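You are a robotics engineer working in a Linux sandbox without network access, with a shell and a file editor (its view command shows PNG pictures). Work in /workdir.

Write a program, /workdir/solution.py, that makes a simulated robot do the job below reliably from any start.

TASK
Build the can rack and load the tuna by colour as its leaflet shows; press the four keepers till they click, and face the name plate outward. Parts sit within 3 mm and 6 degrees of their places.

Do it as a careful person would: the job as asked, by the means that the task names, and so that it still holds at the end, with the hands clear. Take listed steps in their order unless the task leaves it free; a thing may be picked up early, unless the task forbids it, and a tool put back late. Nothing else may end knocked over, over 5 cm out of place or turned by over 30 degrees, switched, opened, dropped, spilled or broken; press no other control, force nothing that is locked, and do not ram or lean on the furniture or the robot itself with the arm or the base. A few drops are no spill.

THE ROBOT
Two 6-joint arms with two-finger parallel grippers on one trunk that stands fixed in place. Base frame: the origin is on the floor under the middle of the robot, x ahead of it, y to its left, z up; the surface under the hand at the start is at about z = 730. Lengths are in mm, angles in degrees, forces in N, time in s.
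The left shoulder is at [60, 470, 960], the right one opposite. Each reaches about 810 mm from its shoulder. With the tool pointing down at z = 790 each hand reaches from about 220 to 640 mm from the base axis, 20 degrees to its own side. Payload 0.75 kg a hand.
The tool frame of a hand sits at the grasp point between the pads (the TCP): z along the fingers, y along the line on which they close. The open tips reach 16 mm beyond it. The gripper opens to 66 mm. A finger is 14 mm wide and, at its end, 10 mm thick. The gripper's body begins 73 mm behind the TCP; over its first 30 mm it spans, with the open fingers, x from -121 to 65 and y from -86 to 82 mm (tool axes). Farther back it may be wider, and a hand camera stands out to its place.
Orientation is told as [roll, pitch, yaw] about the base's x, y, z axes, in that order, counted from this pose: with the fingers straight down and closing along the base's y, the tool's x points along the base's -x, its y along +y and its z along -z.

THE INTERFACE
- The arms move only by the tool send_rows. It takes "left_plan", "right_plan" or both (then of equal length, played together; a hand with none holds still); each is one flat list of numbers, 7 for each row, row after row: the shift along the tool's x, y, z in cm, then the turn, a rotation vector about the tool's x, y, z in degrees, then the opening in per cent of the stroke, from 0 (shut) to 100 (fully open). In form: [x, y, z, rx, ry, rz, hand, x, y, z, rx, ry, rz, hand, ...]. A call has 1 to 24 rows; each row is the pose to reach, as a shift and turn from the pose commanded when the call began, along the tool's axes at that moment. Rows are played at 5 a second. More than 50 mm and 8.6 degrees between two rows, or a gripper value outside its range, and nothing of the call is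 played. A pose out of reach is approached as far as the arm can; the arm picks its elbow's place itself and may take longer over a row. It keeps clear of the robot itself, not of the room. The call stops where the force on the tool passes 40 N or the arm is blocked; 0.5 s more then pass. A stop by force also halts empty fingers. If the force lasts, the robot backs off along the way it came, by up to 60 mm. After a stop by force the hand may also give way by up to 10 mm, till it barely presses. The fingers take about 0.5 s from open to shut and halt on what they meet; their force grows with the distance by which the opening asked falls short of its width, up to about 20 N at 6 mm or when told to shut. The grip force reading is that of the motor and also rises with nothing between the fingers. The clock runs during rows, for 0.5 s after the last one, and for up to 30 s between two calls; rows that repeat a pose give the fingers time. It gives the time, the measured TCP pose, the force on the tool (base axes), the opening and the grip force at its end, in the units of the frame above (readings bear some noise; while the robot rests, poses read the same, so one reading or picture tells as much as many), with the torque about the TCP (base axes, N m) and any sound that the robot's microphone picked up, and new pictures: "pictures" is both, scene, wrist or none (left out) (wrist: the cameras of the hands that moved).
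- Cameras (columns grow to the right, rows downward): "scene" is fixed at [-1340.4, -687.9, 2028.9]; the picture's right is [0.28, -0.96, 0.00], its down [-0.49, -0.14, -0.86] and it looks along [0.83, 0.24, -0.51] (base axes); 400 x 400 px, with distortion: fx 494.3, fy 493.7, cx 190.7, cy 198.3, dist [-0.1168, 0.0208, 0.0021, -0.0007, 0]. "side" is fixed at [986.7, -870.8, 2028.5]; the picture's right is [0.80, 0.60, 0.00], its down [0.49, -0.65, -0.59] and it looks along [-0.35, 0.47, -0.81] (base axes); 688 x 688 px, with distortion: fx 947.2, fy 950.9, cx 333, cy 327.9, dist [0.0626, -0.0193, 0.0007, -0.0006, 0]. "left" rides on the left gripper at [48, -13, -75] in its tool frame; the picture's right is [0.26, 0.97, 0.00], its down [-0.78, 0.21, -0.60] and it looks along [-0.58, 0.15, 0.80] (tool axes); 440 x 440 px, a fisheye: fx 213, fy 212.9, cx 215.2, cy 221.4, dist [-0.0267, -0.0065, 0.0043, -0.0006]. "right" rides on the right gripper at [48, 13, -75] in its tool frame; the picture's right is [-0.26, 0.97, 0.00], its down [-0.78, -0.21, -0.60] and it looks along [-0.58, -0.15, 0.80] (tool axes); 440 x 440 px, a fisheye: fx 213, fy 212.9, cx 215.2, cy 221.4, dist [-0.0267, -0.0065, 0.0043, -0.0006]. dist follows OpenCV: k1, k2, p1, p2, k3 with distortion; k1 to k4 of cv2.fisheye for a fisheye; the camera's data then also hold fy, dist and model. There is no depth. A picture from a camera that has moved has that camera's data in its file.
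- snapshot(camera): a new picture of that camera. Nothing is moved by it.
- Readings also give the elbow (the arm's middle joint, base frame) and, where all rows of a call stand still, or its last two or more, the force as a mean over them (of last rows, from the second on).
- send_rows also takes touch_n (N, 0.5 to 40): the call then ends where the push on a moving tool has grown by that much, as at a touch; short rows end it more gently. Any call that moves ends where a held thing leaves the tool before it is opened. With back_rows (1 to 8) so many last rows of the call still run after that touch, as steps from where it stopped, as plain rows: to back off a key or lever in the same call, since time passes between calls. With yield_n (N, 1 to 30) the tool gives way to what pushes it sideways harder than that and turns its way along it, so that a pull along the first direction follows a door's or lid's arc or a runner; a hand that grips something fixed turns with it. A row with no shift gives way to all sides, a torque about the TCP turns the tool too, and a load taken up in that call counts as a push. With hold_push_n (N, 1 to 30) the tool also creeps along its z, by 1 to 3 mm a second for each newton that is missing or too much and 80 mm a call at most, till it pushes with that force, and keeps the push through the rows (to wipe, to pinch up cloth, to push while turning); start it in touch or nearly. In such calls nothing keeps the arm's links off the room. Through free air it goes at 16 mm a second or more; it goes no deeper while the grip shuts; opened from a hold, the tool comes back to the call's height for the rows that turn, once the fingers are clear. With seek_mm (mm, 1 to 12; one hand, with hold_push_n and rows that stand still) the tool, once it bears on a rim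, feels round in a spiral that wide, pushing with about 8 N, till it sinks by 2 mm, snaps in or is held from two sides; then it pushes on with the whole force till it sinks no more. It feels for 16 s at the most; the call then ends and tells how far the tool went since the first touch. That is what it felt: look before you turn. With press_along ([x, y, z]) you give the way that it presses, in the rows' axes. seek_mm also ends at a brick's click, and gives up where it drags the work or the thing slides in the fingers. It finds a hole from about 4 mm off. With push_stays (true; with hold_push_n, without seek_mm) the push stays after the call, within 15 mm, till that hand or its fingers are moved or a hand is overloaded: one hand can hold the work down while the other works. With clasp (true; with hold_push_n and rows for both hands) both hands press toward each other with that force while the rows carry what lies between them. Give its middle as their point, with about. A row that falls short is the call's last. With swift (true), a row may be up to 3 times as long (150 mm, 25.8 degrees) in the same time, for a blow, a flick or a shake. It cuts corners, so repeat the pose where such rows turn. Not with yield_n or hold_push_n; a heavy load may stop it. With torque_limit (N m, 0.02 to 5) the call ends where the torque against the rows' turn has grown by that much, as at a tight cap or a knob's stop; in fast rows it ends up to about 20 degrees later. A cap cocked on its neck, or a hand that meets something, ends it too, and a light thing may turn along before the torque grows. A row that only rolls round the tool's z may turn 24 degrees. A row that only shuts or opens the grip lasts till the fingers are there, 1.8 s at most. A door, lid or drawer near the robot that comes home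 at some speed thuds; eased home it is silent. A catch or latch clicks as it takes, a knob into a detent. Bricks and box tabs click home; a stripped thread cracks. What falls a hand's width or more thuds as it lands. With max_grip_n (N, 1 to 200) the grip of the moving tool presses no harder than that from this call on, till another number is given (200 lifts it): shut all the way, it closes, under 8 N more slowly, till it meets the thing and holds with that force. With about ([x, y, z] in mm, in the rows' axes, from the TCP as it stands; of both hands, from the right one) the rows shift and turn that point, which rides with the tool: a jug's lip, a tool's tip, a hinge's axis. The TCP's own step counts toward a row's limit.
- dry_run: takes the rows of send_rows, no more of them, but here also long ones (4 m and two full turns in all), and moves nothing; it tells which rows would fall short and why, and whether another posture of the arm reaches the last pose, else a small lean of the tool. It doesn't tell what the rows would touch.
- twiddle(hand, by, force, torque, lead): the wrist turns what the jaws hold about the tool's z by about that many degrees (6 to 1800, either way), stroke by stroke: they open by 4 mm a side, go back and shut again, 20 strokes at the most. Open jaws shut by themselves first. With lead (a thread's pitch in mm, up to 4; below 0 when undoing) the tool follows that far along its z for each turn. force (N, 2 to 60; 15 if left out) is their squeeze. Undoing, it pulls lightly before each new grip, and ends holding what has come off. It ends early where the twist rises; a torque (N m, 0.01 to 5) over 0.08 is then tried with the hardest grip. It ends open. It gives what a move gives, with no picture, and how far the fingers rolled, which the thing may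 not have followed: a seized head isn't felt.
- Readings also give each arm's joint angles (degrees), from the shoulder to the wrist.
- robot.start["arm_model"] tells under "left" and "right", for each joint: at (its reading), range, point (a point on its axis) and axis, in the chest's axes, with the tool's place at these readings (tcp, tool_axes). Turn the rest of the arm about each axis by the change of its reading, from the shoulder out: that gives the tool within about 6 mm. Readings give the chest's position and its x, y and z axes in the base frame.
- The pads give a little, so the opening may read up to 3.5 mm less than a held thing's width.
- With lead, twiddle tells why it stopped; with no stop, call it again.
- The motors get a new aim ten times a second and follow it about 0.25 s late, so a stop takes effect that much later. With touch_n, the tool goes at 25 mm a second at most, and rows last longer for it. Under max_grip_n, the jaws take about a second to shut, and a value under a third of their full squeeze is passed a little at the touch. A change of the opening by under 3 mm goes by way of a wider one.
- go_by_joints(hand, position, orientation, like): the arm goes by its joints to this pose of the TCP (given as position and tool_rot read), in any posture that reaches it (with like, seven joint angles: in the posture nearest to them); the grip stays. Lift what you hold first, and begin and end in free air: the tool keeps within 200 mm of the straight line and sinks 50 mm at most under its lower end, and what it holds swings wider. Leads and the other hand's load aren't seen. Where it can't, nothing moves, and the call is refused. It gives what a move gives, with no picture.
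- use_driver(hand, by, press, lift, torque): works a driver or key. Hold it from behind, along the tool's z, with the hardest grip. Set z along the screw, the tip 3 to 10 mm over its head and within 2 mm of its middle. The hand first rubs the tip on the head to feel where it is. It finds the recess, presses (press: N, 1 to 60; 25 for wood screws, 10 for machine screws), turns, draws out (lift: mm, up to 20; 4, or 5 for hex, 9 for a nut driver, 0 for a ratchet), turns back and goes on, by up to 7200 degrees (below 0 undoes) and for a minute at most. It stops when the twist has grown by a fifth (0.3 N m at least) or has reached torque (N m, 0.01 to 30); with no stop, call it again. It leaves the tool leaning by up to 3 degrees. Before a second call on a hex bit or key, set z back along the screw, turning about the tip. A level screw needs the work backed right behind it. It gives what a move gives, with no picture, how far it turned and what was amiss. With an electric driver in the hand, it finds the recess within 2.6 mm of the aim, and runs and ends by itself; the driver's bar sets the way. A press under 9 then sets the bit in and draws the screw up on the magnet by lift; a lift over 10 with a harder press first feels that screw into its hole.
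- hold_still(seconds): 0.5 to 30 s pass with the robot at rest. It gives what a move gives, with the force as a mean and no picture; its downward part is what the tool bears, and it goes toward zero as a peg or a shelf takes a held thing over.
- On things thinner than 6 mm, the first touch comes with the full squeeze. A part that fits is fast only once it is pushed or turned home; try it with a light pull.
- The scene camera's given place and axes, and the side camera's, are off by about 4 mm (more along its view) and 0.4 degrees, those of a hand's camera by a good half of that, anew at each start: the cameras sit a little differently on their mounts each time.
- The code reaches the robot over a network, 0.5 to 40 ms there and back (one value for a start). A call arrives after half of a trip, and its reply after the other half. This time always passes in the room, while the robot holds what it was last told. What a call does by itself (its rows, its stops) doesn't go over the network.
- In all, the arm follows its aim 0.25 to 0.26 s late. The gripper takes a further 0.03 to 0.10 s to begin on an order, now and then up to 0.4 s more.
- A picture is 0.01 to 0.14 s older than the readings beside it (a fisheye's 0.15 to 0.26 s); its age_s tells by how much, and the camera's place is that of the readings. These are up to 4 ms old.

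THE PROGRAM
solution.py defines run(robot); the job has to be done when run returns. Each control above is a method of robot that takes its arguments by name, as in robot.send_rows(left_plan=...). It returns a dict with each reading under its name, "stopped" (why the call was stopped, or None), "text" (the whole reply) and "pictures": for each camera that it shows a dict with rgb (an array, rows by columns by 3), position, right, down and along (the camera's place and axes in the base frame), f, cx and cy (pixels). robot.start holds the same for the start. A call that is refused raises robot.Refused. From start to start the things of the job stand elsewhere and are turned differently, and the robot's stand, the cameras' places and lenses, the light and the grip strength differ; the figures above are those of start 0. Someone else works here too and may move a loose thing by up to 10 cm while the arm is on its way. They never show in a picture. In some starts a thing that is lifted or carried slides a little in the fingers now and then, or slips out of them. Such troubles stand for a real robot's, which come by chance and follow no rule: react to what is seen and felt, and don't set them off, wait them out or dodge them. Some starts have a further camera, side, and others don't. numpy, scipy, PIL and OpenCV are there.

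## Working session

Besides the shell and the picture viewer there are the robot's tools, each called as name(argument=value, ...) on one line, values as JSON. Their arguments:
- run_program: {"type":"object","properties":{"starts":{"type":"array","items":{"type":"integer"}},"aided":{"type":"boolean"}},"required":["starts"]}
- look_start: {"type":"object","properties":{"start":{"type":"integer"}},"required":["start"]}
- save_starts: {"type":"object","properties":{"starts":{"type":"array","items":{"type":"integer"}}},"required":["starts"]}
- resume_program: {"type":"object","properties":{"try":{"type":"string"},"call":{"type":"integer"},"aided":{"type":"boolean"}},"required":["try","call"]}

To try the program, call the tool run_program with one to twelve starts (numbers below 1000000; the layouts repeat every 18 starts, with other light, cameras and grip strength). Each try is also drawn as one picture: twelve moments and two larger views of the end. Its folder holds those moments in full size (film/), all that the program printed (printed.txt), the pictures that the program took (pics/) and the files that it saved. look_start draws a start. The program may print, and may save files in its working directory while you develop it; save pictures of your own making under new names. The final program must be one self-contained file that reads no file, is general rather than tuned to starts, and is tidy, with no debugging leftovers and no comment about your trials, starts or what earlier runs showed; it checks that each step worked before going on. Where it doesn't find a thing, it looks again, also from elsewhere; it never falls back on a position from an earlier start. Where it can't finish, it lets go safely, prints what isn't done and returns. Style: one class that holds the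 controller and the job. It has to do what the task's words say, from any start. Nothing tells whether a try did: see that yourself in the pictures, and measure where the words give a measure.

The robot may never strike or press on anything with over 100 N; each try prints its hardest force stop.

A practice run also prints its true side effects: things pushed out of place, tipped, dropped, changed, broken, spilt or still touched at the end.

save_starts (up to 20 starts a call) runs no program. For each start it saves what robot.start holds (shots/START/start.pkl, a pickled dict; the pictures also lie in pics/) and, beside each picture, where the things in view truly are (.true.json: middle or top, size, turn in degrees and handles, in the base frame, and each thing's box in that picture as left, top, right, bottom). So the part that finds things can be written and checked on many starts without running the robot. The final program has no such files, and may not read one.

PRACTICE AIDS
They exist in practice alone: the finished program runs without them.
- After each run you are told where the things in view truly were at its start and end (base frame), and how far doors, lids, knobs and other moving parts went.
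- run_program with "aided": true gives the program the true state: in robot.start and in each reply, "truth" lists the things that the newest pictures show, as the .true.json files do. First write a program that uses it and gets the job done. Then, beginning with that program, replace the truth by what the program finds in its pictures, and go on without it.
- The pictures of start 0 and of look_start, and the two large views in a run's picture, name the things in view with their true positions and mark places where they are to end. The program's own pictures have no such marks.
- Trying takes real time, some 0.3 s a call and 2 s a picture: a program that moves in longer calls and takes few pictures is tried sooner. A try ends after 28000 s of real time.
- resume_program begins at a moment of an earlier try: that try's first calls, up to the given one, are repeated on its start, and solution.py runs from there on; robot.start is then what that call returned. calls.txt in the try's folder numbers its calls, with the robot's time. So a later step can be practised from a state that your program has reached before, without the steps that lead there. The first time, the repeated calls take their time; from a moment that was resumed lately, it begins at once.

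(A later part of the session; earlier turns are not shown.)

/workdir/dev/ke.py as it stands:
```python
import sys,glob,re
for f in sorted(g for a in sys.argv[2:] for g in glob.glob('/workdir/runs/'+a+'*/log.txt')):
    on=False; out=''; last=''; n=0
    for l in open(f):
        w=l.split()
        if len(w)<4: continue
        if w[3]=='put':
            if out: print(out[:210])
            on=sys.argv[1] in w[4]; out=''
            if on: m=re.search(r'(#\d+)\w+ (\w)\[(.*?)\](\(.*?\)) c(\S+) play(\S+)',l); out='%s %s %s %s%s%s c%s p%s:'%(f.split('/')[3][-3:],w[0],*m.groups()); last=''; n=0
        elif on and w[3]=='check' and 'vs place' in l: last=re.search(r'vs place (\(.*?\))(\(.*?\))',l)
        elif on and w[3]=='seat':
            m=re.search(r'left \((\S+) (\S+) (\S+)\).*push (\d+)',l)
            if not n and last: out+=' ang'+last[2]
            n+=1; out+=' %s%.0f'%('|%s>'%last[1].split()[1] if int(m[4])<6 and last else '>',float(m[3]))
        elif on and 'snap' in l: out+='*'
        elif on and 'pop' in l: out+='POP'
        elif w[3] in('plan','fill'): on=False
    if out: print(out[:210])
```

run_program(starts=[126,127,129,130,131,133,135,136,137,138,140,142], aided=true)

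```text
start 126: the program ran to its end; ended at 1077 s after 529 calls; force stops 0; side effects: none; picture: runs/015_start126/film.png
truly, at the start (base frame, mm): bamboo plinth middle [586.0, -105.0, 752.0], turned -90.0 degrees; stepped side middle [614.0, 177.0, 789.0], turned 180.0 degrees; stepped side middle [666.0, 177.0, 789.0], turned 180.0 degrees; collared rod middle [408.0, 177.0, 759.0], turned -90.0 degrees; collared rod middle [448.0, 177.0, 759.0], turned -90.0 degrees; collared rod middle [488.0, 177.0, 759.0], turned -90.0 degrees; collared rod middle [528.0, 177.0, 759.0], turned -90.0 degrees; small tuna can middle [424.0, -418.0, 778.0], turned 180.0 degrees; small tuna can middle [534.0, -356.0, 778.0], turned 180.0 degrees; small tuna can middle [424.0, -294.0, 778.0], turned 180.0 degrees; small tuna can middle [424.0, -480.0, 778.0], turned 180.0 degrees; small tuna can middle [534.0, -418.0, 778.0], turned 180.0 degrees; small tuna can middle [424.0, -356.0, 778.0], turned 180.0 degrees; small tuna can middle [534.0, -294.0, 778.0], turned 180.0 degrees; small tuna can middle [534.0, -480.0, 778.0], turned 180.0 degrees; name plate middle [425.0, -105.0, 764.0], turned -90.0 degrees
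truly, at the end (base frame, mm): bamboo plinth middle [586.0, -105.0, 752.0], turned -90.0 degrees; stepped side middle [590.0, -217.0, 793.0], turned -90.0 degrees; stepped side middle [590.0, 7.0, 793.0], turned -90.0 degrees; collared rod middle [653.0, -104.0, 830.0], turned 90.0 degrees; collared rod middle [575.0, -104.0, 785.0], turned 90.0 degrees; collared rod middle [526.0, -105.0, 785.0], turned -90.0 degrees; collared rod middle [604.0, -104.0, 830.0], turned 90.0 degrees; small tuna can middle [551.0, -29.0, 813.0], turned 0.0 degrees; small tuna can middle [551.0, -80.0, 813.0], turned 0.0 degrees; small tuna can middle [550.0, -181.0, 813.0], turned 180.0 degrees; small tuna can middle [551.0, -131.0, 813.0], turned 0.0 degrees; small tuna can middle [629.0, -31.0, 858.0], turned 0.0 degrees; small tuna can middle [629.0, -79.0, 858.0], turned 0.0 degrees; small tuna can middle [629.0, -128.0, 858.0], turned 0.0 degrees; small tuna can middle [629.0, -180.0, 858.0], turned 0.0 degrees; name plate middle [502.0, -105.0, 768.0], turned -90.0 degrees
The rack is built and loaded.
done 19 529 cpu 342 wall 2600

start 127: the program ran to its end; ended at 1219 s after 515 calls; force stops 0; side effects: none; picture: runs/015_start127/film.png
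truly, at the start (base frame, mm): bamboo plinth middle [486.0, -5.0, 752.0], turned -90.0 degrees; stepped side middle [514.0, 277.0, 789.0], turned 180.0 degrees; stepped side middle [566.0, 277.0, 789.0], turned 180.0 degrees; collared rod middle [308.0, 277.0, 759.0], turned -90.0 degrees; collared rod middle [348.0, 277.0, 759.0], turned -90.0 degrees; collared rod middle [388.0, 277.0, 759.0], turned -90.0 degrees; collared rod middle [428.0, 277.0, 759.0], turned -90.0 degrees; small tuna can middle [324.0, -318.0, 778.0], turned 180.0 degrees; small tuna can middle [434.0, -256.0, 778.0], turned 180.0 degrees; small tuna can middle [324.0, -194.0, 778.0], turned 180.0 degrees; small tuna can middle [324.0, -380.0, 778.0], turned 180.0 degrees; small tuna can middle [434.0, -318.0, 778.0], turned 180.0 degrees; small tuna can middle [324.0, -256.0, 778.0], turned 180.0 degrees; small tuna can middle [434.0, -194.0, 778.0], turned 180.0 degrees; small tuna can middle [434.0, -380.0, 778.0], turned 180.0 degrees; name plate middle [325.0, -5.0, 764.0], turned -90.0 degrees
truly, at the end (base frame, mm): bamboo plinth middle [486.0, -5.0, 752.0], turned -90.0 degrees; stepped side middle [490.0, -117.0, 793.0], turned -90.0 degrees; stepped side middle [490.0, 107.0, 793.0], turned -90.0 degrees; collared rod middle [553.0, -5.0, 830.0], turned 90.0 degrees; collared rod middle [475.0, -6.0, 785.0], turned -90.0 degrees; collared rod middle [504.0, -5.0, 830.0], turned -90.0 degrees; collared rod middle [426.0, -6.0, 785.0], turned -90.0 degrees; small tuna can middle [451.0, 68.0, 813.0], turned 0.0 degrees; small tuna can middle [451.0, 19.0, 813.0], turned 0.0 degrees; small tuna can middle [451.0, -81.0, 813.0], turned -180.0 degrees; small tuna can middle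 [451.0, -31.0, 813.0], turned 0.0 degrees; small tuna can middle [529.0, 20.0, 858.0], turned 0.0 degrees; small tuna can middle [529.0, 72.0, 858.0], turned -180.0 degrees; small tuna can middle [529.0, -79.0, 858.0], turned 0.0 degrees; small tuna can middle [529.0, -30.0, 858.0], turned 0.0 degrees; name plate middle [401.0, -6.0, 768.0], turned -90.0 degrees
The rack is built and loaded.
done 19 515 cpu 519 wall 3090

start 129: the program ran to its end; ended at 1178 s after 391 calls; force stops 0; side effects: none; picture: runs/015_start129/film.png
truly, at the start (base frame, mm): bamboo plinth middle [500.0, 7.0, 752.0], turned 95.0 degrees; stepped side middle [510.0, 301.0, 789.0], turned 180.0 degrees; stepped side middle [562.0, 301.0, 789.0], turned 180.0 degrees; collared rod middle [304.0, 303.0, 759.0], turned -90.0 degrees; collared rod middle [344.0, 302.0, 759.0], turned -90.0 degrees; collared rod middle [384.0, 302.0, 759.0], turned -90.0 degrees; collared rod middle [424.0, 302.0, 759.0], turned -90.0 degrees; small tuna can middle [315.0, -292.0, 778.0], turned 180.0 degrees; small tuna can middle [426.0, -231.0, 778.0], turned 180.0 degrees; small tuna can middle [316.0, -168.0, 778.0], turned 180.0 degrees; small tuna can middle [315.0, -354.0, 778.0], turned 180.0 degrees; small tuna can middle [425.0, -293.0, 778.0], turned 180.0 degrees; small tuna can middle [316.0, -230.0, 778.0], turned 180.0 degrees; small tuna can middle [426.0, -169.0, 778.0], turned 180.0 degrees; small tuna can middle [425.0, -355.0, 778.0], turned 180.0 degrees; name plate middle [319.0, 21.0, 764.0], turned -90.0 degrees
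truly, at the end (base frame, mm): bamboo plinth middle [500.0, 7.0, 752.0], turned 95.0 degrees; stepped side middle [485.0, 118.0, 793.0], turned 95.0 degrees; stepped side middle [506.0, -105.0, 793.0], turned 95.0 degrees; collared rod middle [310.0, 303.0, 759.0], turned -91.0 degrees; collared rod middle [433.0, 0.0, 830.0], turned -85.0 degrees; collared rod middle [481.0, 5.0, 830.0], turned -85.0 degrees; collared rod middle [430.0, 297.0, 759.0], turned -91.0 degrees; small tuna can middle [315.0, -292.0, 778.0], turned 180.0 degrees; small tuna can middle [426.0, -231.0, 778.0], turned 180.0 degrees; small tuna can middle [316.0, -168.0, 778.0], turned 180.0 degrees; small tuna can middle [315.0, -354.0, 778.0], turned 180.0 degrees; small tuna can middle [425.0, -293.0, 778.0], turned 180.0 degrees; small tuna can middle [316.0, -230.0, 778.0], turned 180.0 degrees; small tuna can middle [426.0, -169.0, 778.0], turned 180.0 degrees; small tuna can middle [425.0, -355.0, 778.0], turned 180.0 degrees; name plate middle [319.0, 21.0, 764.0], turned -90.0 degrees
Not done: rod at [-11.0, 0.0], rod at [-59.0, 0.0], keeper at [43.0, 112.0], keeper at [43.0, -112.0], keeper at [-35.0, 112.0], keeper at [-35.0, -112.0], plate at [-84.0, 0.0], blue can at [43.0, 25.0], blue can at [43.0, 75.0], yellow can at [43.0, -25.0], yellow can at [43.0, -75.0], red can at [-35.0, 25.0], red can at [-35.0, 75.0], green can at [-35.0, -25.0], green can at [-35.0, -75.0]
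done 4 391 cpu 686 wall 3060

start 130: the program ran to its end; ended at 1983 s after 647 calls; force stops 0; side effects: none; picture: runs/015_start130/film.png
truly, at the start (base frame, mm): bamboo plinth middle [586.0, -55.0, 752.0], turned -90.0 degrees; stepped side middle [614.0, 227.0, 789.0], turned 180.0 degrees; stepped side middle [666.0, 227.0, 789.0], turned 180.0 degrees; collared rod middle [408.0, 227.0, 759.0], turned -90.0 degrees; collared rod middle [448.0, 227.0, 759.0], turned -90.0 degrees; collared rod middle [488.0, 227.0, 759.0], turned -90.0 degrees; collared rod middle [528.0, 227.0, 759.0], turned -90.0 degrees; small tuna can middle [424.0, -368.0, 778.0], turned 180.0 degrees; small tuna can middle [534.0, -306.0, 778.0], turned 180.0 degrees; small tuna can middle [424.0, -244.0, 778.0], turned 180.0 degrees; small tuna can middle [424.0, -430.0, 778.0], turned 180.0 degrees; small tuna can middle [534.0, -368.0, 778.0], turned 180.0 degrees; small tuna can middle [424.0, -306.0, 778.0], turned 180.0 degrees; small tuna can middle [534.0, -244.0, 778.0], turned 180.0 degrees; small tuna can middle [534.0, -430.0, 778.0], turned 180.0 degrees; name plate middle [425.0, -55.0, 764.0], turned -90.0 degrees
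truly, at the end (base frame, mm): bamboo plinth middle [586.0, -55.0, 752.0], turned -90.0 degrees; stepped side middle [590.0, -167.0, 794.0], turned -90.0 degrees; stepped side middle [591.0, 57.0, 793.0], turned -90.0 degrees; collared rod middle [653.0, -56.0, 830.0], turned -90.0 degrees; collared rod middle [575.0, -56.0, 785.0], turned 90.0 degrees; collared rod middle [605.0, -55.0, 830.0], turned -90.0 degrees; collared rod middle [528.0, -55.0, 785.0], turned -90.0 degrees; small tuna can middle [424.0, -368.0, 778.0], turned 180.0 degrees; small tuna can middle [532.0, -306.0, 778.0], turned 180.0 degrees; small tuna can middle [424.0, -244.0, 778.0], turned 180.0 degrees; small tuna can middle [424.0, -430.0, 778.0], turned 180.0 degrees; small tuna can middle [534.0, -368.0, 778.0], turned 180.0 degrees; small tuna can middle [424.0, -306.0, 778.0], turned 180.0 degrees; small tuna can middle [534.0, -244.0, 778.0], turned 180.0 degrees; small tuna can middle [534.0, -430.0, 778.0], turned 180.0 degrees; name plate middle [425.0, -55.0, 764.0], turned -90.0 degrees
Not done: keeper at [-35.0, -112.0], plate at [-84.0, 0.0], blue can at [43.0, 25.0], blue can at [43.0, 75.0], yellow can at [43.0, -25.0], yellow can at [43.0, -75.0], red can at [-35.0, 25.0], red can at [-35.0, 75.0], green can at [-35.0, -25.0], green can at [-35.0, -75.0]
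done 9 647 cpu 1071 wall 3829

start 131: the program ran to its end; ended at 1208 s after 582 calls; force stops 0; side effects: none; picture: runs/015_start131/film.png
truly, at the start (base frame, mm): bamboo plinth middle [536.0, -55.0, 752.0], turned -90.0 degrees; stepped side middle [564.0, 227.0, 789.0], turned 180.0 degrees; stepped side middle [616.0, 227.0, 789.0], turned 180.0 degrees; collared rod middle [358.0, 227.0, 759.0], turned -90.0 degrees; collared rod middle [398.0, 227.0, 759.0], turned -90.0 degrees; collared rod middle [438.0, 227.0, 759.0], turned -90.0 degrees; collared rod middle [478.0, 227.0, 759.0], turned -90.0 degrees; small tuna can middle [374.0, -368.0, 778.0], turned 180.0 degrees; small tuna can middle [484.0, -306.0, 778.0], turned 180.0 degrees; small tuna can middle [374.0, -244.0, 778.0], turned 180.0 degrees; small tuna can middle [374.0, -430.0, 778.0], turned 180.0 degrees; small tuna can middle [484.0, -368.0, 778.0], turned 180.0 degrees; small tuna can middle [374.0, -306.0, 778.0], turned 180.0 degrees; small tuna can middle [484.0, -244.0, 778.0], turned 180.0 degrees; small tuna can middle [484.0, -430.0, 778.0], turned 180.0 degrees; name plate middle [375.0, -55.0, 764.0], turned -90.0 degrees
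truly, at the end (base frame, mm): bamboo plinth middle [536.0, -55.0, 752.0], turned -90.0 degrees; stepped side middle [540.0, -167.0, 793.0], turned -90.0 degrees; stepped side middle [540.0, 57.0, 793.0], turned -90.0 degrees; collared rod middle [526.0, -55.0, 785.0], turned -90.0 degrees; collared rod middle [604.0, -55.0, 830.0], turned -90.0 degrees; collared rod middle [555.0, -55.0, 830.0], turned -90.0 degrees; collared rod middle [477.0, -54.0, 785.0], turned -90.0 degrees; small tuna can middle [501.0, 21.0, 813.0], turned 0.0 degrees; small tuna can middle [501.0, -30.0, 813.0], turned 0.0 degrees; small tuna can middle [501.0, -79.0, 813.0], turned -180.0 degrees; small tuna can middle [501.0, -130.0, 813.0], turned -180.0 degrees; small tuna can middle [579.0, -31.0, 858.0], turned 0.0 degrees; small tuna can middle [579.0, 21.0, 858.0], turned 0.0 degrees; small tuna can middle [579.0, -129.0, 858.0], turned 0.0 degrees; small tuna can middle [579.0, -80.0, 858.0], turned 0.0 degrees; name plate middle [452.0, -55.0, 768.0], turned -90.0 degrees
The rack is built and loaded.
done 19 582 cpu 409 wall 2872

start 133: the program ran to its end; ended at 1179 s after 500 calls; force stops 0; side effects: none; picture: runs/015_start133/film.png
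truly, at the start (base frame, mm): bamboo plinth middle [536.0, -55.0, 752.0], turned -90.0 degrees; stepped side middle [564.0, 227.0, 789.0], turned 180.0 degrees; stepped side middle [616.0, 227.0, 789.0], turned 180.0 degrees; collared rod middle [358.0, 227.0, 759.0], turned -90.0 degrees; collared rod middle [398.0, 227.0, 759.0], turned -90.0 degrees; collared rod middle [438.0, 227.0, 759.0], turned -90.0 degrees; collared rod middle [478.0, 227.0, 759.0], turned -90.0 degrees; small tuna can middle [374.0, -368.0, 778.0], turned 180.0 degrees; small tuna can middle [484.0, -306.0, 778.0], turned 180.0 degrees; small tuna can middle [374.0, -244.0, 778.0], turned 180.0 degrees; small tuna can middle [374.0, -430.0, 778.0], turned 180.0 degrees; small tuna can middle [484.0, -368.0, 778.0], turned 180.0 degrees; small tuna can middle [374.0, -306.0, 778.0], turned 180.0 degrees; small tuna can middle [484.0, -244.0, 778.0], turned 180.0 degrees; small tuna can middle [484.0, -430.0, 778.0], turned 180.0 degrees; name plate middle [375.0, -55.0, 764.0], turned -90.0 degrees
truly, at the end (base frame, mm): bamboo plinth middle [536.0, -55.0, 752.0], turned -90.0 degrees; stepped side middle [540.0, -167.0, 793.0], turned -90.0 degrees; stepped side middle [540.0, 57.0, 793.0], turned -90.0 degrees; collared rod middle [477.0, -55.0, 785.0], turned -90.0 degrees; collared rod middle [526.0, -55.0, 785.0], turned -90.0 degrees; collared rod middle [604.0, -54.0, 830.0], turned 90.0 degrees; collared rod middle [555.0, -55.0, 830.0], turned -90.0 degrees; small tuna can middle [501.0, 19.0, 813.0], turned 0.0 degrees; small tuna can middle [502.0, -31.0, 813.0], turned 0.0 degrees; small tuna can middle [501.0, -131.0, 813.0], turned 180.0 degrees; small tuna can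 middle [501.0, -80.0, 813.0], turned 0.0 degrees; small tuna can middle [579.0, -31.0, 858.0], turned 0.0 degrees; small tuna can middle [580.0, 21.0, 858.0], turned 0.0 degrees; small tuna can middle [579.0, -131.0, 858.0], turned 0.0 degrees; small tuna can middle [580.0, -81.0, 858.0], turned 0.0 degrees; name plate middle [452.0, -54.0, 768.0], turned -90.0 degrees
The rack is built and loaded.
done 19 500 cpu 512 wall 2981

start 135: the program ran to its end; ended at 1194 s after 567 calls; force stops 0; side effects: none; picture: runs/015_start135/film.png
truly, at the start (base frame, mm): bamboo plinth middle [531.0, -100.0, 752.0], turned -89.0 degrees; stepped side middle [554.0, 182.0, 789.0], turned -179.0 degrees; stepped side middle [606.0, 183.0, 789.0], turned -179.0 degrees; collared rod middle [348.0, 179.0, 759.0], turned -89.0 degrees; collared rod middle [388.0, 179.0, 759.0], turned -89.0 degrees; collared rod middle [428.0, 180.0, 759.0], turned -89.0 degrees; collared rod middle [468.0, 181.0, 759.0], turned -89.0 degrees; small tuna can middle [374.0, -416.0, 778.0], turned -179.0 degrees; small tuna can middle [483.0, -352.0, 778.0], turned -179.0 degrees; small tuna can middle [372.0, -292.0, 778.0], turned -179.0 degrees; small tuna can middle [375.0, -478.0, 778.0], turned -179.0 degrees; small tuna can middle [484.0, -414.0, 778.0], turned -179.0 degrees; small tuna can middle [373.0, -354.0, 778.0], turned -179.0 degrees; small tuna can middle [482.0, -290.0, 778.0], turned -179.0 degrees; small tuna can middle [485.0, -476.0, 778.0], turned -179.0 degrees; name plate middle [370.0, -103.0, 764.0], turned -89.0 degrees
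truly, at the end (base frame, mm): bamboo plinth middle [531.0, -100.0, 752.0], turned -89.0 degrees; stepped side middle [537.0, -212.0, 793.0], turned -89.0 degrees; stepped side middle [534.0, 12.0, 793.0], turned -89.0 degrees; collared rod middle [599.0, -99.0, 830.0], turned -89.0 degrees; collared rod middle [550.0, -100.0, 830.0], turned -89.0 degrees; collared rod middle [521.0, -100.0, 785.0], turned 91.0 degrees; collared rod middle [472.0, -101.0, 785.0], turned -89.0 degrees; small tuna can middle [495.0, -26.0, 813.0], turned 1.0 degrees; small tuna can middle [496.0, -76.0, 813.0], turned 1.0 degrees; small tuna can middle [498.0, -175.0, 813.0], turned -179.0 degrees; small tuna can middle [497.0, -124.0, 813.0], turned -179.0 degrees; small tuna can middle [573.0, -26.0, 858.0], turned 1.0 degrees; small tuna can middle [574.0, -73.0, 858.0], turned 1.0 degrees; small tuna can middle [576.0, -175.0, 858.0], turned 1.0 degrees; small tuna can middle [575.0, -123.0, 858.0], turned 1.0 degrees; name plate middle [447.0, -102.0, 768.0], turned -89.0 degrees
The rack is built and loaded.
done 19 567 cpu 366 wall 2772

start 136: the program ran to its end; ended at 1136 s after 637 calls; force stops 0; side effects: none; picture: runs/015_start136/film.png
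truly, at the start (base frame, mm): bamboo plinth middle [486.0, 45.0, 752.0], turned -90.0 degrees; stepped side middle [514.0, 327.0, 789.0], turned 180.0 degrees; stepped side middle [566.0, 327.0, 789.0], turned 180.0 degrees; collared rod middle [308.0, 327.0, 759.0], turned -90.0 degrees; collared rod middle [348.0, 327.0, 759.0], turned -90.0 degrees; collared rod middle [388.0, 327.0, 759.0], turned -90.0 degrees; collared rod middle [428.0, 327.0, 759.0], turned -90.0 degrees; small tuna can middle [324.0, -268.0, 778.0], turned 180.0 degrees; small tuna can middle [434.0, -206.0, 778.0], turned 180.0 degrees; small tuna can middle [324.0, -144.0, 778.0], turned 180.0 degrees; small tuna can middle [324.0, -330.0, 778.0], turned 180.0 degrees; small tuna can middle [434.0, -268.0, 778.0], turned 180.0 degrees; small tuna can middle [324.0, -206.0, 778.0], turned 180.0 degrees; small tuna can middle [434.0, -144.0, 778.0], turned 180.0 degrees; small tuna can middle [434.0, -330.0, 778.0], turned 180.0 degrees; name plate middle [325.0, 45.0, 764.0], turned -90.0 degrees
truly, at the end (base frame, mm): bamboo plinth middle [487.0, 44.0, 752.0], turned -90.0 degrees; stepped side middle [530.0, 207.0, 785.0], turned 91.0 degrees; stepped side middle [565.0, 324.0, 789.0], turned 180.0 degrees; collared rod middle [308.0, 327.0, 759.0], turned -90.0 degrees; collared rod middle [348.0, 327.0, 759.0], turned -90.0 degrees; collared rod middle [388.0, 327.0, 759.0], turned -90.0 degrees; collared rod middle [428.0, 327.0, 759.0], turned -90.0 degrees; small tuna can middle [324.0, -268.0, 778.0], turned 180.0 degrees; small tuna can middle [434.0, -206.0, 778.0], turned 180.0 degrees; small tuna can middle [324.0, -144.0, 778.0], turned 180.0 degrees; small tuna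 can middle [324.0, -330.0, 778.0], turned 180.0 degrees; small tuna can middle [434.0, -268.0, 778.0], turned 180.0 degrees; small tuna can middle [324.0, -206.0, 778.0], turned 180.0 degrees; small tuna can middle [434.0, -144.0, 778.0], turned 180.0 degrees; small tuna can middle [434.0, -330.0, 778.0], turned 180.0 degrees; name plate middle [325.0, 45.0, 764.0], turned -90.0 degrees
Not done: side at [4.0, -112.0], side at [4.0, 112.0], rod at [67.0, 0.0], rod at [19.0, 0.0], rod at [-11.0, 0.0], rod at [-59.0, 0.0], keeper at [43.0, 112.0], keeper at [43.0, -112.0], keeper at [-35.0, 112.0], keeper at [-35.0, -112.0], plate at [-84.0, 0.0], blue can at [43.0, 25.0], blue can at [43.0, 75.0], yellow can at [43.0, -25.0], yellow can at [43.0, -75.0], red can at [-35.0, 25.0], red can at [-35.0, 75.0], green can at [-35.0, -25.0], green can at [-35.0, -75.0]
done 0 637 cpu 238 wall 2532

start 137: the program ran to its end; ended at 1240 s after 493 calls; force stops 0; side effects: none; picture: runs/015_start137/film.png
truly, at the start (base frame, mm): bamboo plinth middle [482.0, 9.0, 752.0], turned -90.0 degrees; stepped side middle [512.0, 291.0, 789.0], turned 180.0 degrees; stepped side middle [564.0, 291.0, 789.0], turned 180.0 degrees; collared rod middle [306.0, 293.0, 759.0], turned -90.0 degrees; collared rod middle [346.0, 292.0, 759.0], turned -90.0 degrees; collared rod middle [386.0, 292.0, 759.0], turned -90.0 degrees; collared rod middle [426.0, 292.0, 759.0], turned -90.0 degrees; small tuna can middle [318.0, -303.0, 778.0], turned 180.0 degrees; small tuna can middle [428.0, -241.0, 778.0], turned 180.0 degrees; small tuna can middle [318.0, -179.0, 778.0], turned 180.0 degrees; small tuna can middle [317.0, -365.0, 778.0], turned 180.0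 degrees; small tuna can middle [428.0, -303.0, 778.0], turned 180.0 degrees; small tuna can middle [318.0, -241.0, 778.0], turned 180.0 degrees; small tuna can middle [428.0, -179.0, 778.0], turned 180.0 degrees; small tuna can middle [427.0, -365.0, 778.0], turned 180.0 degrees; name plate middle [321.0, 10.0, 764.0], turned -90.0 degrees
truly, at the end (base frame, mm): bamboo plinth middle [482.0, 9.0, 752.0], turned -90.0 degrees; stepped side middle [486.0, -102.0, 793.0], turned -90.0 degrees; stepped side middle [487.0, 121.0, 793.0], turned -90.0 degrees; collared rod middle [550.0, 9.0, 830.0], turned 90.0 degrees; collared rod middle [501.0, 10.0, 830.0], turned -90.0 degrees; collared rod middle [472.0, 9.0, 785.0], turned -90.0 degrees; collared rod middle [423.0, 10.0, 785.0], turned -90.0 degrees; small tuna can middle [448.0, 87.0, 813.0], turned 0.0 degrees; small tuna can middle [448.0, 37.0, 813.0], turned 0.0 degrees; small tuna can middle [447.0, -66.0, 813.0], turned -1.0 degrees; small tuna can middle [447.0, -15.0, 813.0], turned 0.0 degrees; small tuna can middle [526.0, 84.0, 858.0], turned 180.0 degrees; small tuna can middle [526.0, 33.0, 858.0], turned 0.0 degrees; small tuna can middle [525.0, -64.0, 858.0], turned 0.0 degrees; small tuna can middle [525.0, -15.0, 858.0], turned 0.0 degrees; name plate middle [398.0, 9.0, 768.0], turned -90.0 degrees
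The rack is built and loaded.
done 19 493 cpu 565 wall 3093

start 138: the program ran to its end; ended at 1418 s after 644 calls; force stops 0; side effects: none; picture: runs/015_start138/film.png
truly, at the start (base frame, mm): bamboo plinth middle [578.0, -58.0, 752.0], turned -90.0 degrees; stepped side middle [607.0, 224.0, 789.0], turned 180.0 degrees; stepped side middle [659.0, 224.0, 789.0], turned 180.0 degrees; collared rod middle [401.0, 224.0, 759.0], turned -90.0 degrees; collared rod middle [441.0, 224.0, 759.0], turned -90.0 degrees; collared rod middle [481.0, 224.0, 759.0], turned -90.0 degrees; collared rod middle [521.0, 224.0, 759.0], turned -90.0 degrees; small tuna can middle [415.0, -371.0, 778.0], turned 180.0 degrees; small tuna can middle [525.0, -309.0, 778.0], turned 180.0 degrees; small tuna can middle [415.0, -247.0, 778.0], turned 180.0 degrees; small tuna can middle [415.0, -433.0, 778.0], turned 180.0 degrees; small tuna can middle [525.0, -371.0, 778.0], turned 180.0 degrees; small tuna can middle [415.0, -309.0, 778.0], turned 180.0 degrees; small tuna can middle [525.0, -247.0, 778.0], turned 180.0 degrees; small tuna can middle [525.0, -433.0, 778.0], turned 180.0 degrees; name plate middle [417.0, -58.0, 764.0], turned -90.0 degrees
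truly, at the end (base frame, mm): bamboo plinth middle [578.0, -58.0, 752.0], turned -90.0 degrees; stepped side middle [582.0, -170.0, 793.0], turned -90.0 degrees; stepped side middle [582.0, 54.0, 793.0], turned -90.0 degrees; collared rod middle [518.0, -58.0, 785.0], turned -90.0 degrees; collared rod middle [567.0, -58.0, 785.0], turned -90.0 degrees; collared rod middle [596.0, -58.0, 830.0], turned -90.0 degrees; collared rod middle [645.0, -59.0, 830.0], turned 90.0 degrees; small tuna can middle [543.0, 15.0, 813.0], turned 0.0 degrees; small tuna can middle [543.0, -34.0, 813.0], turned 0.0 degrees; small tuna can middle [543.0, -132.0, 813.0], turned 0.0 degrees; small tuna can middle [543.0, -82.0, 813.0], turned 0.0 degrees; small tuna can middle [621.0, -32.0, 858.0], turned 0.0 degrees; small tuna can middle [621.0, 18.0, 858.0], turned 180.0 degrees; small tuna can middle [621.0, -132.0, 858.0], turned 0.0 degrees; small tuna can middle [621.0, -82.0, 858.0], turned 0.0 degrees; name plate middle [494.0, -58.0, 768.0], turned -90.0 degrees
The rack is built and loaded.
done 19 644 cpu 519 wall 3163

start 140: the program ran to its end; ended at 1136 s after 615 calls; force stops 0; side effects: none; picture: runs/015_start140/film.png
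truly, at the start (base frame, mm): bamboo plinth middle [484.0, 51.0, 752.0], turned -90.0 degrees; stepped side middle [511.0, 333.0, 789.0], turned -180.0 degrees; stepped side middle [563.0, 334.0, 789.0], turned -180.0 degrees; collared rod middle [305.0, 333.0, 759.0], turned -90.0 degrees; collared rod middle [345.0, 333.0, 759.0], turned -90.0 degrees; collared rod middle [385.0, 333.0, 759.0], turned -90.0 degrees; collared rod middle [425.0, 333.0, 759.0], turned -90.0 degrees; small tuna can middle [322.0, -262.0, 778.0], turned -180.0 degrees; small tuna can middle [432.0, -200.0, 778.0], turned -180.0 degrees; small tuna can middle [322.0, -138.0, 778.0], turned -180.0 degrees; small tuna can middle [323.0, -324.0, 778.0], turned -180.0 degrees; small tuna can middle [432.0, -262.0, 778.0], turned -180.0 degrees; small tuna can middle [322.0, -200.0, 778.0], turned -180.0 degrees; small tuna can middle [432.0, -138.0, 778.0], turned -180.0 degrees; small tuna can middle [433.0, -324.0, 778.0], turned -180.0 degrees; name plate middle [323.0, 51.0, 764.0], turned -90.0 degrees
truly, at the end (base frame, mm): bamboo plinth middle [485.0, 50.0, 752.0], turned -90.0 degrees; stepped side middle [505.0, 328.0, 790.0], turned -180.0 degrees; stepped side middle [538.0, 332.0, 793.0], turned -180.0 degrees; collared rod middle [305.0, 333.0, 759.0], turned -90.0 degrees; collared rod middle [345.0, 333.0, 759.0], turned -90.0 degrees; collared rod middle [385.0, 333.0, 759.0], turned -90.0 degrees; collared rod middle [425.0, 333.0, 759.0], turned -90.0 degrees; small tuna can middle [322.0, -262.0, 778.0], turned -180.0 degrees; small tuna can middle [432.0, -200.0, 778.0], turned -180.0 degrees; small tuna can middle [322.0, -138.0, 778.0], turned -180.0 degrees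; small tuna can middle [323.0, -324.0, 778.0], turned -180.0 degrees; small tuna can middle [432.0, -262.0, 778.0], turned -180.0 degrees; small tuna can middle [322.0, -200.0, 778.0], turned -180.0 degrees; small tuna can middle [432.0, -138.0, 778.0], turned -180.0 degrees; small tuna can middle [433.0, -324.0, 778.0], turned -180.0 degrees; name plate middle [323.0, 51.0, 764.0], turned -90.0 degrees
Not done: side at [4.0, -112.0], side at [4.0, 112.0], rod at [67.0, 0.0], rod at [19.0, 0.0], rod at [-11.0, 0.0], rod at [-59.0, 0.0], keeper at [43.0, 112.0], keeper at [43.0, -112.0], keeper at [-35.0, 112.0], keeper at [-35.0, -112.0], plate at [-84.0, 0.0], blue can at [43.0, 25.0], blue can at [43.0, 75.0], yellow can at [43.0, -25.0], yellow can at [43.0, -75.0], red can at [-35.0, 25.0], red can at [-35.0, 75.0], green can at [-35.0, -25.0], green can at [-35.0, -75.0]
done 0 615 cpu 250 wall 2459

start 142: the program ran to its end; ended at 1190 s after 541 calls; force stops 0; side effects: none; picture: runs/015_start142/film.png
truly, at the start (base frame, mm): bamboo plinth middle [579.0, -45.0, 752.0], turned -91.0 degrees; stepped side middle [613.0, 236.0, 789.0], turned 179.0 degrees; stepped side middle [665.0, 235.0, 789.0], turned 179.0 degrees; collared rod middle [407.0, 241.0, 759.0], turned -91.0 degrees; collared rod middle [447.0, 240.0, 759.0], turned -91.0 degrees; collared rod middle [487.0, 239.0, 759.0], turned -91.0 degrees; collared rod middle [527.0, 238.0, 759.0], turned -91.0 degrees; small tuna can middle [410.0, -355.0, 778.0], turned 179.0 degrees; small tuna can middle [521.0, -295.0, 778.0], turned 179.0 degrees; small tuna can middle [413.0, -231.0, 778.0], turned 179.0 degrees; small tuna can middle [409.0, -417.0, 778.0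], turned 179.0 degrees; small tuna can middle [520.0, -357.0, 778.0], turned 179.0 degrees; small tuna can middle [411.0, -293.0, 778.0], turned 179.0 degrees; small tuna can middle [523.0, -233.0, 778.0], turned 179.0 degrees; small tuna can middle [519.0, -419.0, 778.0], turned 179.0 degrees; name plate middle [418.0, -42.0, 764.0], turned -91.0 degrees
truly, at the end (base frame, mm): bamboo plinth middle [579.0, -45.0, 752.0], turned -91.0 degrees; stepped side middle [581.0, -157.0, 793.0], turned -91.0 degrees; stepped side middle [586.0, 67.0, 793.0], turned -91.0 degrees; collared rod middle [647.0, -47.0, 830.0], turned 89.0 degrees; collared rod middle [598.0, -46.0, 830.0], turned -91.0 degrees; collared rod middle [569.0, -45.0, 785.0], turned -91.0 degrees; collared rod middle [520.0, -44.0, 785.0], turned -91.0 degrees; small tuna can middle [546.0, 32.0, 813.0], turned -1.0 degrees; small tuna can middle [545.0, -18.0, 813.0], turned -1.0 degrees; small tuna can middle [543.0, -118.0, 813.0], turned -1.0 degrees; small tuna can middle [544.0, -69.0, 813.0], turned -1.0 degrees; small tuna can middle [623.0, -22.0, 858.0], turned -1.0 degrees; small tuna can middle [624.0, 29.0, 858.0], turned 179.0 degrees; small tuna can middle [621.0, -122.0, 858.0], turned -1.0 degrees; small tuna can middle [622.0, -71.0, 858.0], turned -1.0 degrees; name plate middle [495.0, -43.0, 768.0], turned -91.0 degrees
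The rack is built and loaded.
done 19 541 cpu 407 wall 2881
```

```bash
cd /workdir; for d in runs/015_*; do cp -r $d/pics $d/p; done; cat dev/lg.py; python dev/lg.py 015_start136 0 200 | cut -c1-220 | head -90
```

```text
import sys,glob,re
run=glob.glob('/workdir/runs/'+sys.argv[1]+'*')[0]; L=open(run+'/log.txt').read().splitlines()
def short(l):
    l=re.sub(r'^ *(\d+) p(\d+) +\d+s +',r'\1/\2 ',l); l=l.replace('-> True share ','').replace('-> None ','').replace('keeper','ke').replace(' vs place ',' @').replace('play','p').replace('-0.0','0').replace('0.0 ','0 ').replace('discover view','disc')
    l=re.sub(r'^(\S+ plan) \[.*?\] \S+',r'\1',l); l=re.sub(r'\[\((\S+ \S+ \S+)\)\]\(\S+ \S+ \S+\)',r'(\1)',l)
    if '-h' not in sys.argv: l=re.sub(r' held \(.*?\)','',l)
    return re.sub(' +',' ',l).strip()[:150]
if len(sys.argv)>3 and sys.argv[2][0]!='-':
    for l in L:
        m=re.match(r' *(\d+) p',l)
        if (m and int(sys.argv[2])<=int(m[1])<=int(sys.argv[3])): print(short(l))
else:
    out=[]; cur=None
    for l in L:
        m=re.match(r' *(\d+) p\d+ +\d+s +(\S+) ?(\S*)',l)
        if not m:
            if 'Error' in l: out.append(' '+l[:80])
            continue
        n,w,a=m.groups()
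        if w=='fill': out.append(' %s:%s '%(n,a[1:].replace('keeper','ke')[:4]))
        elif w in('pick','hand_over','inspect','look_over','set_down'): out.append({'pick':'P','hand_over':'H','inspect':'I','look_over':'o','set_down':'D'}[w])
        elif w=='put': out.append('T')
        elif w=='seat': out.append('s')
        elif w=='!!': out.append('*' if 'snap' in l else '!')
        elif w=='lose': out.append('LOSE')
        elif w=='judge' and 'REJ' in l: out.append('X')
        elif '-> False' in l: out.append({'check':'c','grab':'g','travel':'t','glide':'l'}.get(w,'?'))
        elif w=='plan' and '-> None' in l: out.append('N')
        if 'MISS' in l: out.append('m')
    print(run[-7:],''.join(out))
0/0 find_plinth (530, -30)
3/1 look_over (-110, 0) 35 0 [rod, side, plate, can] standing
7/2 disc plate -> [plate6] blue(329 43 746)0.68
7/2 look_over (-60, -280) 10 0 [rod, side, can, ke] standing
9/3 disc can -> [can11, can12] green(327 -331 779)0.84 green(329 -145 779)0.83
9/3 disc can -> [can7, can8, can9, can10] blue(439 -270 779)0.99 red(438 -208 779)0.91 red(327 -269 779)0.97 blue(328 -207 779)0.98 green(327 -331 779
9/3 disc ke -> [ke13, ke14] (528 -173 754)0.58 (502 -307 752)0.65
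9/3 look_over (-120, -430) 15 0 [rod, side, can, ke] standing
11/4 look_over (100, -420) 15 0 [rod, side, can, ke] standing
13/5 disc can -> [can15] yellow(437 -332 779)1.00
13/5 disc ke -> [ke16] (651 -247 741)0.71
13/5 look_over (100, -210) 15 0 [rod, side, can, ke] standing
15/6 disc can -> [can17] yellow(437 -146 779)1.00
15/6 disc ke -> [ke18] (639 -324 742)0.74
15/6 look_over (100, 270) 15 0 [rod, side, ke] standing
17/7 disc rod -> [rod19] (431 325 759)0.74
17/7 disc side -> [side20, side21] (517 325 745)0.85 (568 325 746)0.75
17/7 look_over (-80, 280) 10 0 [rod, ke] standing
19/8 disc rod -> [rod22, rod23] (311 325 759)0.74 (351 325 759)0.59
19/8 look_over (-100, 0) 25 -40 [rod, ke] standing
21/9 look_over (100, 0) 25 -40 [rod, ke] standing
23/10 look_over (-100, -240) 25 -40 [rod, ke] standing
25/11 look_over (100, -240) 25 -40 [rod, ke] standing
27/12 look_over (-100, -460) 25 -40 [rod, ke] standing
29/13 disc ke -> [ke24, ke25] (281 -338 751)0.50 (330 -364 753)0.45
29/13 look_over (100, -460) 25 -40 [rod, ke] standing
31/14 look_over (-100, 240) 25 -40 [rod, ke] standing
33/15 disc rod -> [rod26] (391 324 759)0.64
33/15 fill #0side
33/15 plan -> [L(14 0 60) c1.5 p22.0, L(14 0 60) c0.7 p22.0]
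33/15 pick L(14 0 60) c1.5 p22.0
35/16 check L side20 0.83 errP (0.6 -0.2 0.7) tilt 0
37/17 check L side20 0.69 errP (0.6 0 0.7) tilt 0
38/17 grab side20 L(14 0 60) c1.5 p22.0 -> True width 11.6
40/18 check L side20 0.84 errP (0.8 -0.3 0.4) tilt 0
40/18 plan -> [L(14 0 59) c0 p, L(14 0 59) c-1.3 p22.0]
40/18 put side20 #0side L(14 0 59) c-1.3 p22.0
42/19 check L side20 0.78 @(1.5 -0.6 33.9)(0 -0.2 -0.1) errP (0.7 0.8 0.2) tilt 0
44/20 check L side20 0.77 @(-2.6 -0.8 19.7)(-0.1 3.0 -0.1) errP (0.4 0.9 0.0) tilt 3
45/20 seat L [5] -> True left (4.1 -3.1 12.2)F(-4 2 16) push 4
46/21 check L side20 0.77 @(-4.2 3.8 12.6)(0.7 0.4 0.1) errP (1.0 0.8 0.9) tilt 1
48/22 check L side20 0.76 @(2.2 0.5 19.6)(-0.2 -2.7 0.0) errP (0.9 0.5 -0.1) tilt 3
50/22 seat L [5] -> True left (6.1 0.9 6.6)F(-2 4 10) push 4
51/23 check L side20 0.77 @(0.2 -2.4 7.1)(0.1 -4.4 0.1) errP (1.2 2.6 0.3) tilt 5
53/24 check L side20 0.79 @(-2.0 3.3 22.5)(0.4 2.5 -0.3) errP (1.2 1.2 0.8) tilt 2
55/25 check L side20 0.80 @(-4.3 1.5 22.6)(0 3.1 0) errP (0.9 0.7 0.9) tilt 2
57/26 check L side20 0.80 @(-3.7 0.4 21.6)(-0.1 2.9 0.0) errP (0.5 1.6 0.9) tilt 2
59/26 seat L [5] -> True left (5.0 0.6 8.1)F(-6 6 14) push 4
60/27 check L side20 0.78 @(1.1 -2.0 7.6)(0.3 -4.4 -0.1) errP (0.2 2.3 0.8) tilt 5
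62/28 check L side20 0.81 @(4.2 0.9 19.0)(-0.1 -3.1 0.2) errP (1.1 2.1 1.3) tilt 3
64/28 seat L [5] -> True left (5.4 -1.2 12.8)F(-1 1 19) push 4
65/29 check L side20 0.71 @(-5.6 2.3 13.0)(0.5 0.8 0.1) errP (1.9 2.2 1.4) tilt 0
66/29 plan -> [L(10 -0 57) c0 p, L(10 -0 57) c2.8 p22.0]
66/29 put side20 #0side L(10 -0 57) c2.8 p22.0
68/30 check L side20 0.78 @(1.0 -1.3 33.6)(0.1 -0.4 0.0) errP (1.2 2.5 0.9) tilt 1
70/31 check L side20 0.78 @(-2.1 1.8 20.8)(0.1 2.8 0) errP (0.9 2.4 1.1) tilt 2
72/31 seat L [5] -> True left (5.4 -4.0 12.9)F(-5 2 15) push 4
73/32 check L side20 0.75 @(-5.9 4.9 13.2)(0.8 0.7 -0.4) errP (1.2 1.9 1.5) tilt 1
75/33 check L side20 0.76 @(6.1 -2.4 14.8)(-0.3 -3.0 0.0) errP (1.0 3.3 1.1) tilt 3
77/34 check L side20 0.78 @(5.6 -2.4 17.0)(-0.3 -2.8 0.1) errP (0.5 3.3 1.3) tilt 3
79/35 check L side20 0.79 @(4.1 -0.2 21.5)(-0.1 -2.8 0) errP (-0.1 3.2 0.8) tilt 3
81/35 seat L [5] -> True left (5.8 -2.3 13.1)F(-3 5 18) push 4
82/36 check L side20 0.73 @(-6.4 2.8 13.3)(0.6 0.7 0.1) errP (0.8 2.7 1.6) tilt 0
84/37 check L side20 0.78 @(-5.8 1.6 22.2)(0.4 2.5 0.1) errP (0.7 2.7 0.5) tilt 2
86/38 check L side20 0.77 @(-5.2 -2.0 22.1)(0.2 2.9 0.2) errP (-0.2 4.3 1.4) tilt 3
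88/39 check L side20 0.76 @(-4.9 -1.8 22.3)(0.2 2.9 0) errP (-0.5 4.0 1.6) tilt 3
90/39 seat L [5] -> True left (4.8 -4.1 13.1)F(-6 4 14) push 4
91/40 check L side20 0.75 @(-5.4 4.1 13.4)(0.8 0.8 0.0) errP (0.6 4.6 1.8) tilt 1
93/41 check L side20 0.78 @(3.5 -1.4 16.8)(-0.3 -2.5 -0.3) errP (0.1 4.2 1.1) tilt 2
95/42 check L side20 0.78 @(4.6 -1.5 17.7)(-0.2 -2.8 -0.1) errP (0.2 5.3 1.0) tilt 3
97/43 check L side20 0.79 @(3.2 1.4 20.5)(0.1 -2.7 -0.2) errP (-0.4 4.7 0.9) tilt 3
99/43 seat L [5] -> True left (6.5 -2.3 13.2)F(-3 4 13) push 4
100/44 check L side20 0.75 @(-6.4 3.4 13.6)(0.5 0.7 0) errP (0.6 4.0 2.0) tilt 0
101/44 plan -> [L(9 -0 57) c0 p, L(9 -0 57) c6.9 p22.0]
101/44 put side20 #0side L(9 -0 57) c6.9 p22.0
103/45 check L side20 0.74 @(-0.3 0.5 37.6)(0.2 0 0) errP (-0.1 3.8 0.9) tilt 0
105/46 check L side20 0.75 @(-2.4 3.1 23.3)(0.2 2.9 0.0) errP (-0.1 3.1 1.6) tilt 3
107/47 check L side20 0.77 @(-2.0 -0.8 20.9)(0.1 3.0 -0.2) errP (-0.8 5.0 2.2) tilt 3
109/47 seat L [5] -> True left (7.0 -4.4 13.7)F(-2 0 16) push 4
110/48 check L side20 0.70 @(-8.1 5.5 14.0)(1.0 1.1 -0.3) errP (0.7 5.3 2.3) tilt 1
112/49 check L side20 0.76 @(4.2 -2.0 21.0)(0.1 -3.2 0.1) errP (-0.4 6.1 1.3) tilt 3
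114/50 check L side20 0.75 @(2.4 -2.4 20.7)(-0.1 -3.0 0.2) errP (-0.8 5.4 2.0) tilt 3
116/51 check L side20 0.75 @(-0.1 0.3 21.3)(0.2 -2.5 0) errP (-0.7 5.9 1.7) tilt 2
118/51 seat L [5] -> True left (6.8 -1.8 13.2)F(0 1 18) push 4
119/52 check L side20 0.71 @(-7.9 2.5 13.7)(0.5 0.9 0) errP (0.6 5.0 2.1) tilt 0
121/53 check L side20 0.67 @(-2.0 -1.8 22.7)(0.4 2.3 0.2) errP (-0.5 6.1 1.0) tilt 2
123/54 check L side20 0.73 @(-2.4 -1.9 21.9)(-0.1 2.6 0.3) errP (-0.3 6.8 1.3) tilt 3
125/54 seat L [5] -> True left (5.8 -3.8 13.1)F(-7 4 16) push 4
126/55 check L side20 0.70 @(-6.1 4.1 13.5)(0.9 0.6 -0.2) errP (-0.1 6.6 1.9) tilt 1
128/56 check L side20 0.68 @(6.5 2.9 19.8)(-0.1 -3.0 -0.2) errP (0 6.1 1.2) tilt 3
```

```bash
cd /workdir; python dev/lg.py 015_start140 | cut -c1-400;  grep -n "check\|seat\|put" runs/015_start140/log.txt | head -24 | cut -c1-200; python dev/ke.py side 015_start126 015_start127 015_start129 015_start130 015_start131 015_start133 015_start135 015_start137 015_start138 015_start142 | cut -c1-260
```

```text
tart140 ooooooooooooooooo 40:0sid PTssssTssssTssssHHTssssDsPTssssTssssTssssHHTssssDsPTssssTssssTssssHHTssssDsPTssssTssssTssssHHTssssmDsPcgI
40: 42 p19   204s   check L side21 -> True share 0.88 errP (-1.6 -0.5 1.5) tilt 0
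41: 44 p20   206s   check L side21 -> True share 0.78 errP (-1.6 -0.5 1.6) tilt 0
43: 47 p21   209s   check L side21 -> True share 0.68 held (-0.1 0.0 -0.2 -0.4 0.0 0.0) errP (-1.2 -1.5 1.3) tilt 0
45: 47 p21   209s  put side21 #0side L[(15 -0 59)](-0.0 -0.0 -1.0) c-1.2 play22.0
46: 49 p22   215s   check L side21 -> True share 0.87 held (-0.1 -0.1 -0.2 -0.1 -0.2 0.0) vs place (-1.4 1.4 35.3)(-0.2 0.2 0.2) errP (-0.6 -0.7 0.9) tilt 0
47: 51 p23   216s   check L side21 -> True share 0.89 held (-0.1 -0.1 -0.2 -0.1 -0.3 0.0) vs place (-3.9 0.6 21.0)(0.1 2.9 0.3) errP (-0.2 -0.6 0.6) tilt 3
48: 53 p23   223s   seat L [5] -> True left (7.5 0.0 8.2)F(1 -0 11) push 4
49: 54 p24   223s   check L side21 -> True share 0.81 held (-1.1 -0.1 0.1 0.2 5.4 0.3) vs place (-0.9 0.7 6.8)(0.5 -4.4 0.0) errP (-0.7 -1.3 0.3) tilt 5
50: 56 p25   224s   check L side21 -> True share 0.86 held (-1.0 -0.1 0.1 0.3 5.3 0.3) vs place (2.7 -0.0 20.0)(-0.1 -2.9 -0.1) errP (-0.4 -1.2 0.6) tilt 3
51: 58 p25   230s   seat L [5] -> True left (6.7 0.3 9.3)F(4 -0 13) push 4
52: 59 p26   230s   check L side21 -> True share 0.76 held (-1.8 -0.1 0.3 0.2 10.0 0.4) vs place (-1.7 0.7 8.2)(0.8 -3.3 0.2) errP (-0.7 -1.2 0.7) tilt 4
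53: 61 p27   232s   check L side21 -> True share 0.78 held (-1.8 -0.1 0.2 0.4 10.5 0.6) vs place (-1.6 1.1 19.4)(-0.1 2.2 -0.0) errP (-1.0 -0.3 0.9) tilt 2
54: 63 p27   238s   seat L [5] -> True left (6.8 -0.1 8.2)F(-1 1 10) push 4
55: 64 p28   238s   check L side21 -> True share 0.72 held (-2.6 -0.0 0.5 0.2 16.1 0.4) vs place (-0.7 0.5 7.0)(1.0 -4.4 -0.0) errP (-0.9 -0.7 0.5) tilt 5
56: 66 p29   240s   check L side21 -> True share 0.78 held (-2.6 -0.0 0.5 0.2 16.3 0.4) vs place (3.4 -0.4 20.3)(0.2 -3.1 0.3) errP (-1.0 -0.6 0.9) tilt 3
57: 68 p29   246s   seat L [5] -> True left (6.9 1.3 9.3)F(2 1 12) push 4
58: 69 p30   246s   check L side21 -> True share 0.70 held (-3.2 -0.0 0.9 0.3 21.1 0.4) vs place (-1.5 0.1 8.1)(0.6 -3.5 0.2) errP (-0.7 -0.7 0.6) tilt 3
60: 70 p30   248s  put side21 #0side L[(9 -0 62)](-0.4 0.0 -0.9) c2.9 play22.0
61: 72 p31   250s   check L side21 -> True share 0.71 held (-3.2 -0.0 0.9 0.3 21.3 0.4) vs place (-0.0 0.1 33.9)(0.1 -0.1 0.0) errP (-0.8 -1.1 0.4) tilt 0
62: 74 p32   251s   check L side21 -> True share 0.75 held (-3.2 -0.0 1.1 0.2 21.3 0.4) vs place (-3.0 -0.5 21.0)(0.3 2.8 0.1) errP (-0.1 -0.3 0.5) tilt 3
63: 75 p32   257s   seat L [5] -> True left (7.1 0.6 8.7)F(0 2 11) push 4
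64: 76 p33   257s   check L side21 -> True share 0.73 held (-4.0 -0.0 1.8 0.5 27.0 0.6) vs place (-1.0 0.1 6.9)(0.6 -4.5 0.2) errP (-0.6 -0.8 0.4) tilt 5
65: 78 p34   259s   check L side21 -> True share 0.72 held (-4.0 -0.0 1.8 0.4 27.1 0.6) vs place (2.1 -3.4 20.1)(0.2 -3.1 0.1) errP (-0.7 -0.6 0.6) tilt 3
66: 80 p35   260s   check L side21 -> True share 0.71 held (-4.0 -0.0 1.7 0.4 27.2 0.6) vs place (0.8 -3.1 20.2)(0.1 -2.8 -0.0) errP (-0.7 -1.0 0.7) tilt 3
126 45 #0 R(39 0 70)(0.2 0.0 -1.0) c0.2 p22.0: ang(-0.2 2.2 0.0) |-0.1>0
126 64 #1 L(-38 -0 31)(0.7 0.0 -0.7) c2.4 p22.0: ang(0.2 2.9 -0.1) |-1.3>-1
127 57 #0 R(13 0 42)(0.7 -0.0 -0.7) c-1.0 p22.0: ang(0.1 3.0 0.0) |0.4>0
127 74 #1 L(13 0 41)(0.0 0.0 -1.0) c-1.2 p22.0: ang(-0.1 2.7 -0.1) |-0.3>0
129 40 #0 L(13 0 60)(-0.0 -0.0 -1.0) c-1.3 p22.0: ang(0.2 3.2 0.0) |1.6>2
129 76 #1 R(41 -0 70)(-0.9 0.0 -0.5) c1.0 p22.0: ang(-0.2 2.9 -0.2) |-0.6>0
130 45 #0 R(14 -0 41)(0.2 -0.0 -1.0) c-0.8 p22.0: ang(-0.2 3.3 0.0) |-1.2>12 |0.1>5 |-0.1>-0
130 75 #1 L(17 0 59)(0.7 0.0 -0.7) c-0.5 p22.0: ang(-0.1 3.0 0.2) |0.0>0
131 59 #0 R(15 0 62)(0.9 -0.0 -0.5) c-0.7 p22.0: ang(0.4 2.7 0.1) |1.4>0
131 77 #1 L(13 -0 59)(0.5 0.0 -0.9) c-1.0 p22.0: ang(-0.1 3.0 0.1) |-1.7>0
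133 56 #0 R(13 0 61)(0.9 0.0 -0.5) c-0.8 p22.0: ang(0.0 2.7 0.2) |-0.3>0
133 74 #1 L(14 0 59)(0.5 0.0 -0.9) c-1.0 p22.0: ang(0.0 3.2 -0.3) |0.7>0
135 47 #0 R(38 0 70)(0.0 0.0 -1.0) c0.2 p22.0:
135 53 #0 R(37 -0 71)(-0.0 0.0 -1.0) c4.6 p22.0:
135 80 #0 R(14 -0 41)(-0.0 0.0 -1.0) c-1.3 p22.0: ang(-0.0 3.1 0.1) |-0.9>0
135 97 #1 L(16 0 59)(0.7 0.0 -0.7) c-0.6 p22.0: ang(0.1 2.9 0.1) |2.0>1
137 57 #0 R(14 0 42)(0.7 0.0 -0.7) c-1.0 p22.0: ang(0.3 2.7 -0.3) |-0.6>-0
137 74 #1 L(14 0 59)(0.0 0.0 -1.0) c-1.2 p22.0: ang(0.1 3.0 0.1) |0.2>1
138 60 #0 R(11 -0 42)(0.2 0.0 -1.0) c-0.9 p22.0: ang(0.2 2.9 -0.0) |-0.4>0
138 79 #1 L(13 0 61)(0.7 0.0 -0.7) c-0.8 p22.0: ang(0.1 2.8 0.3) |1.4>0
142 46 #0 R(14 -0 41)(0.3 -0.0 -1.0) c-1.0 p22.0: ang(-0.2 3.4 -0.0) |-1.1>-0
142 65 #1 L(14 0 60)(0.7 0.0 -0.7) c-0.7 p22.0: ang(-0.0 2.7 -0.1) |0.0>0
```

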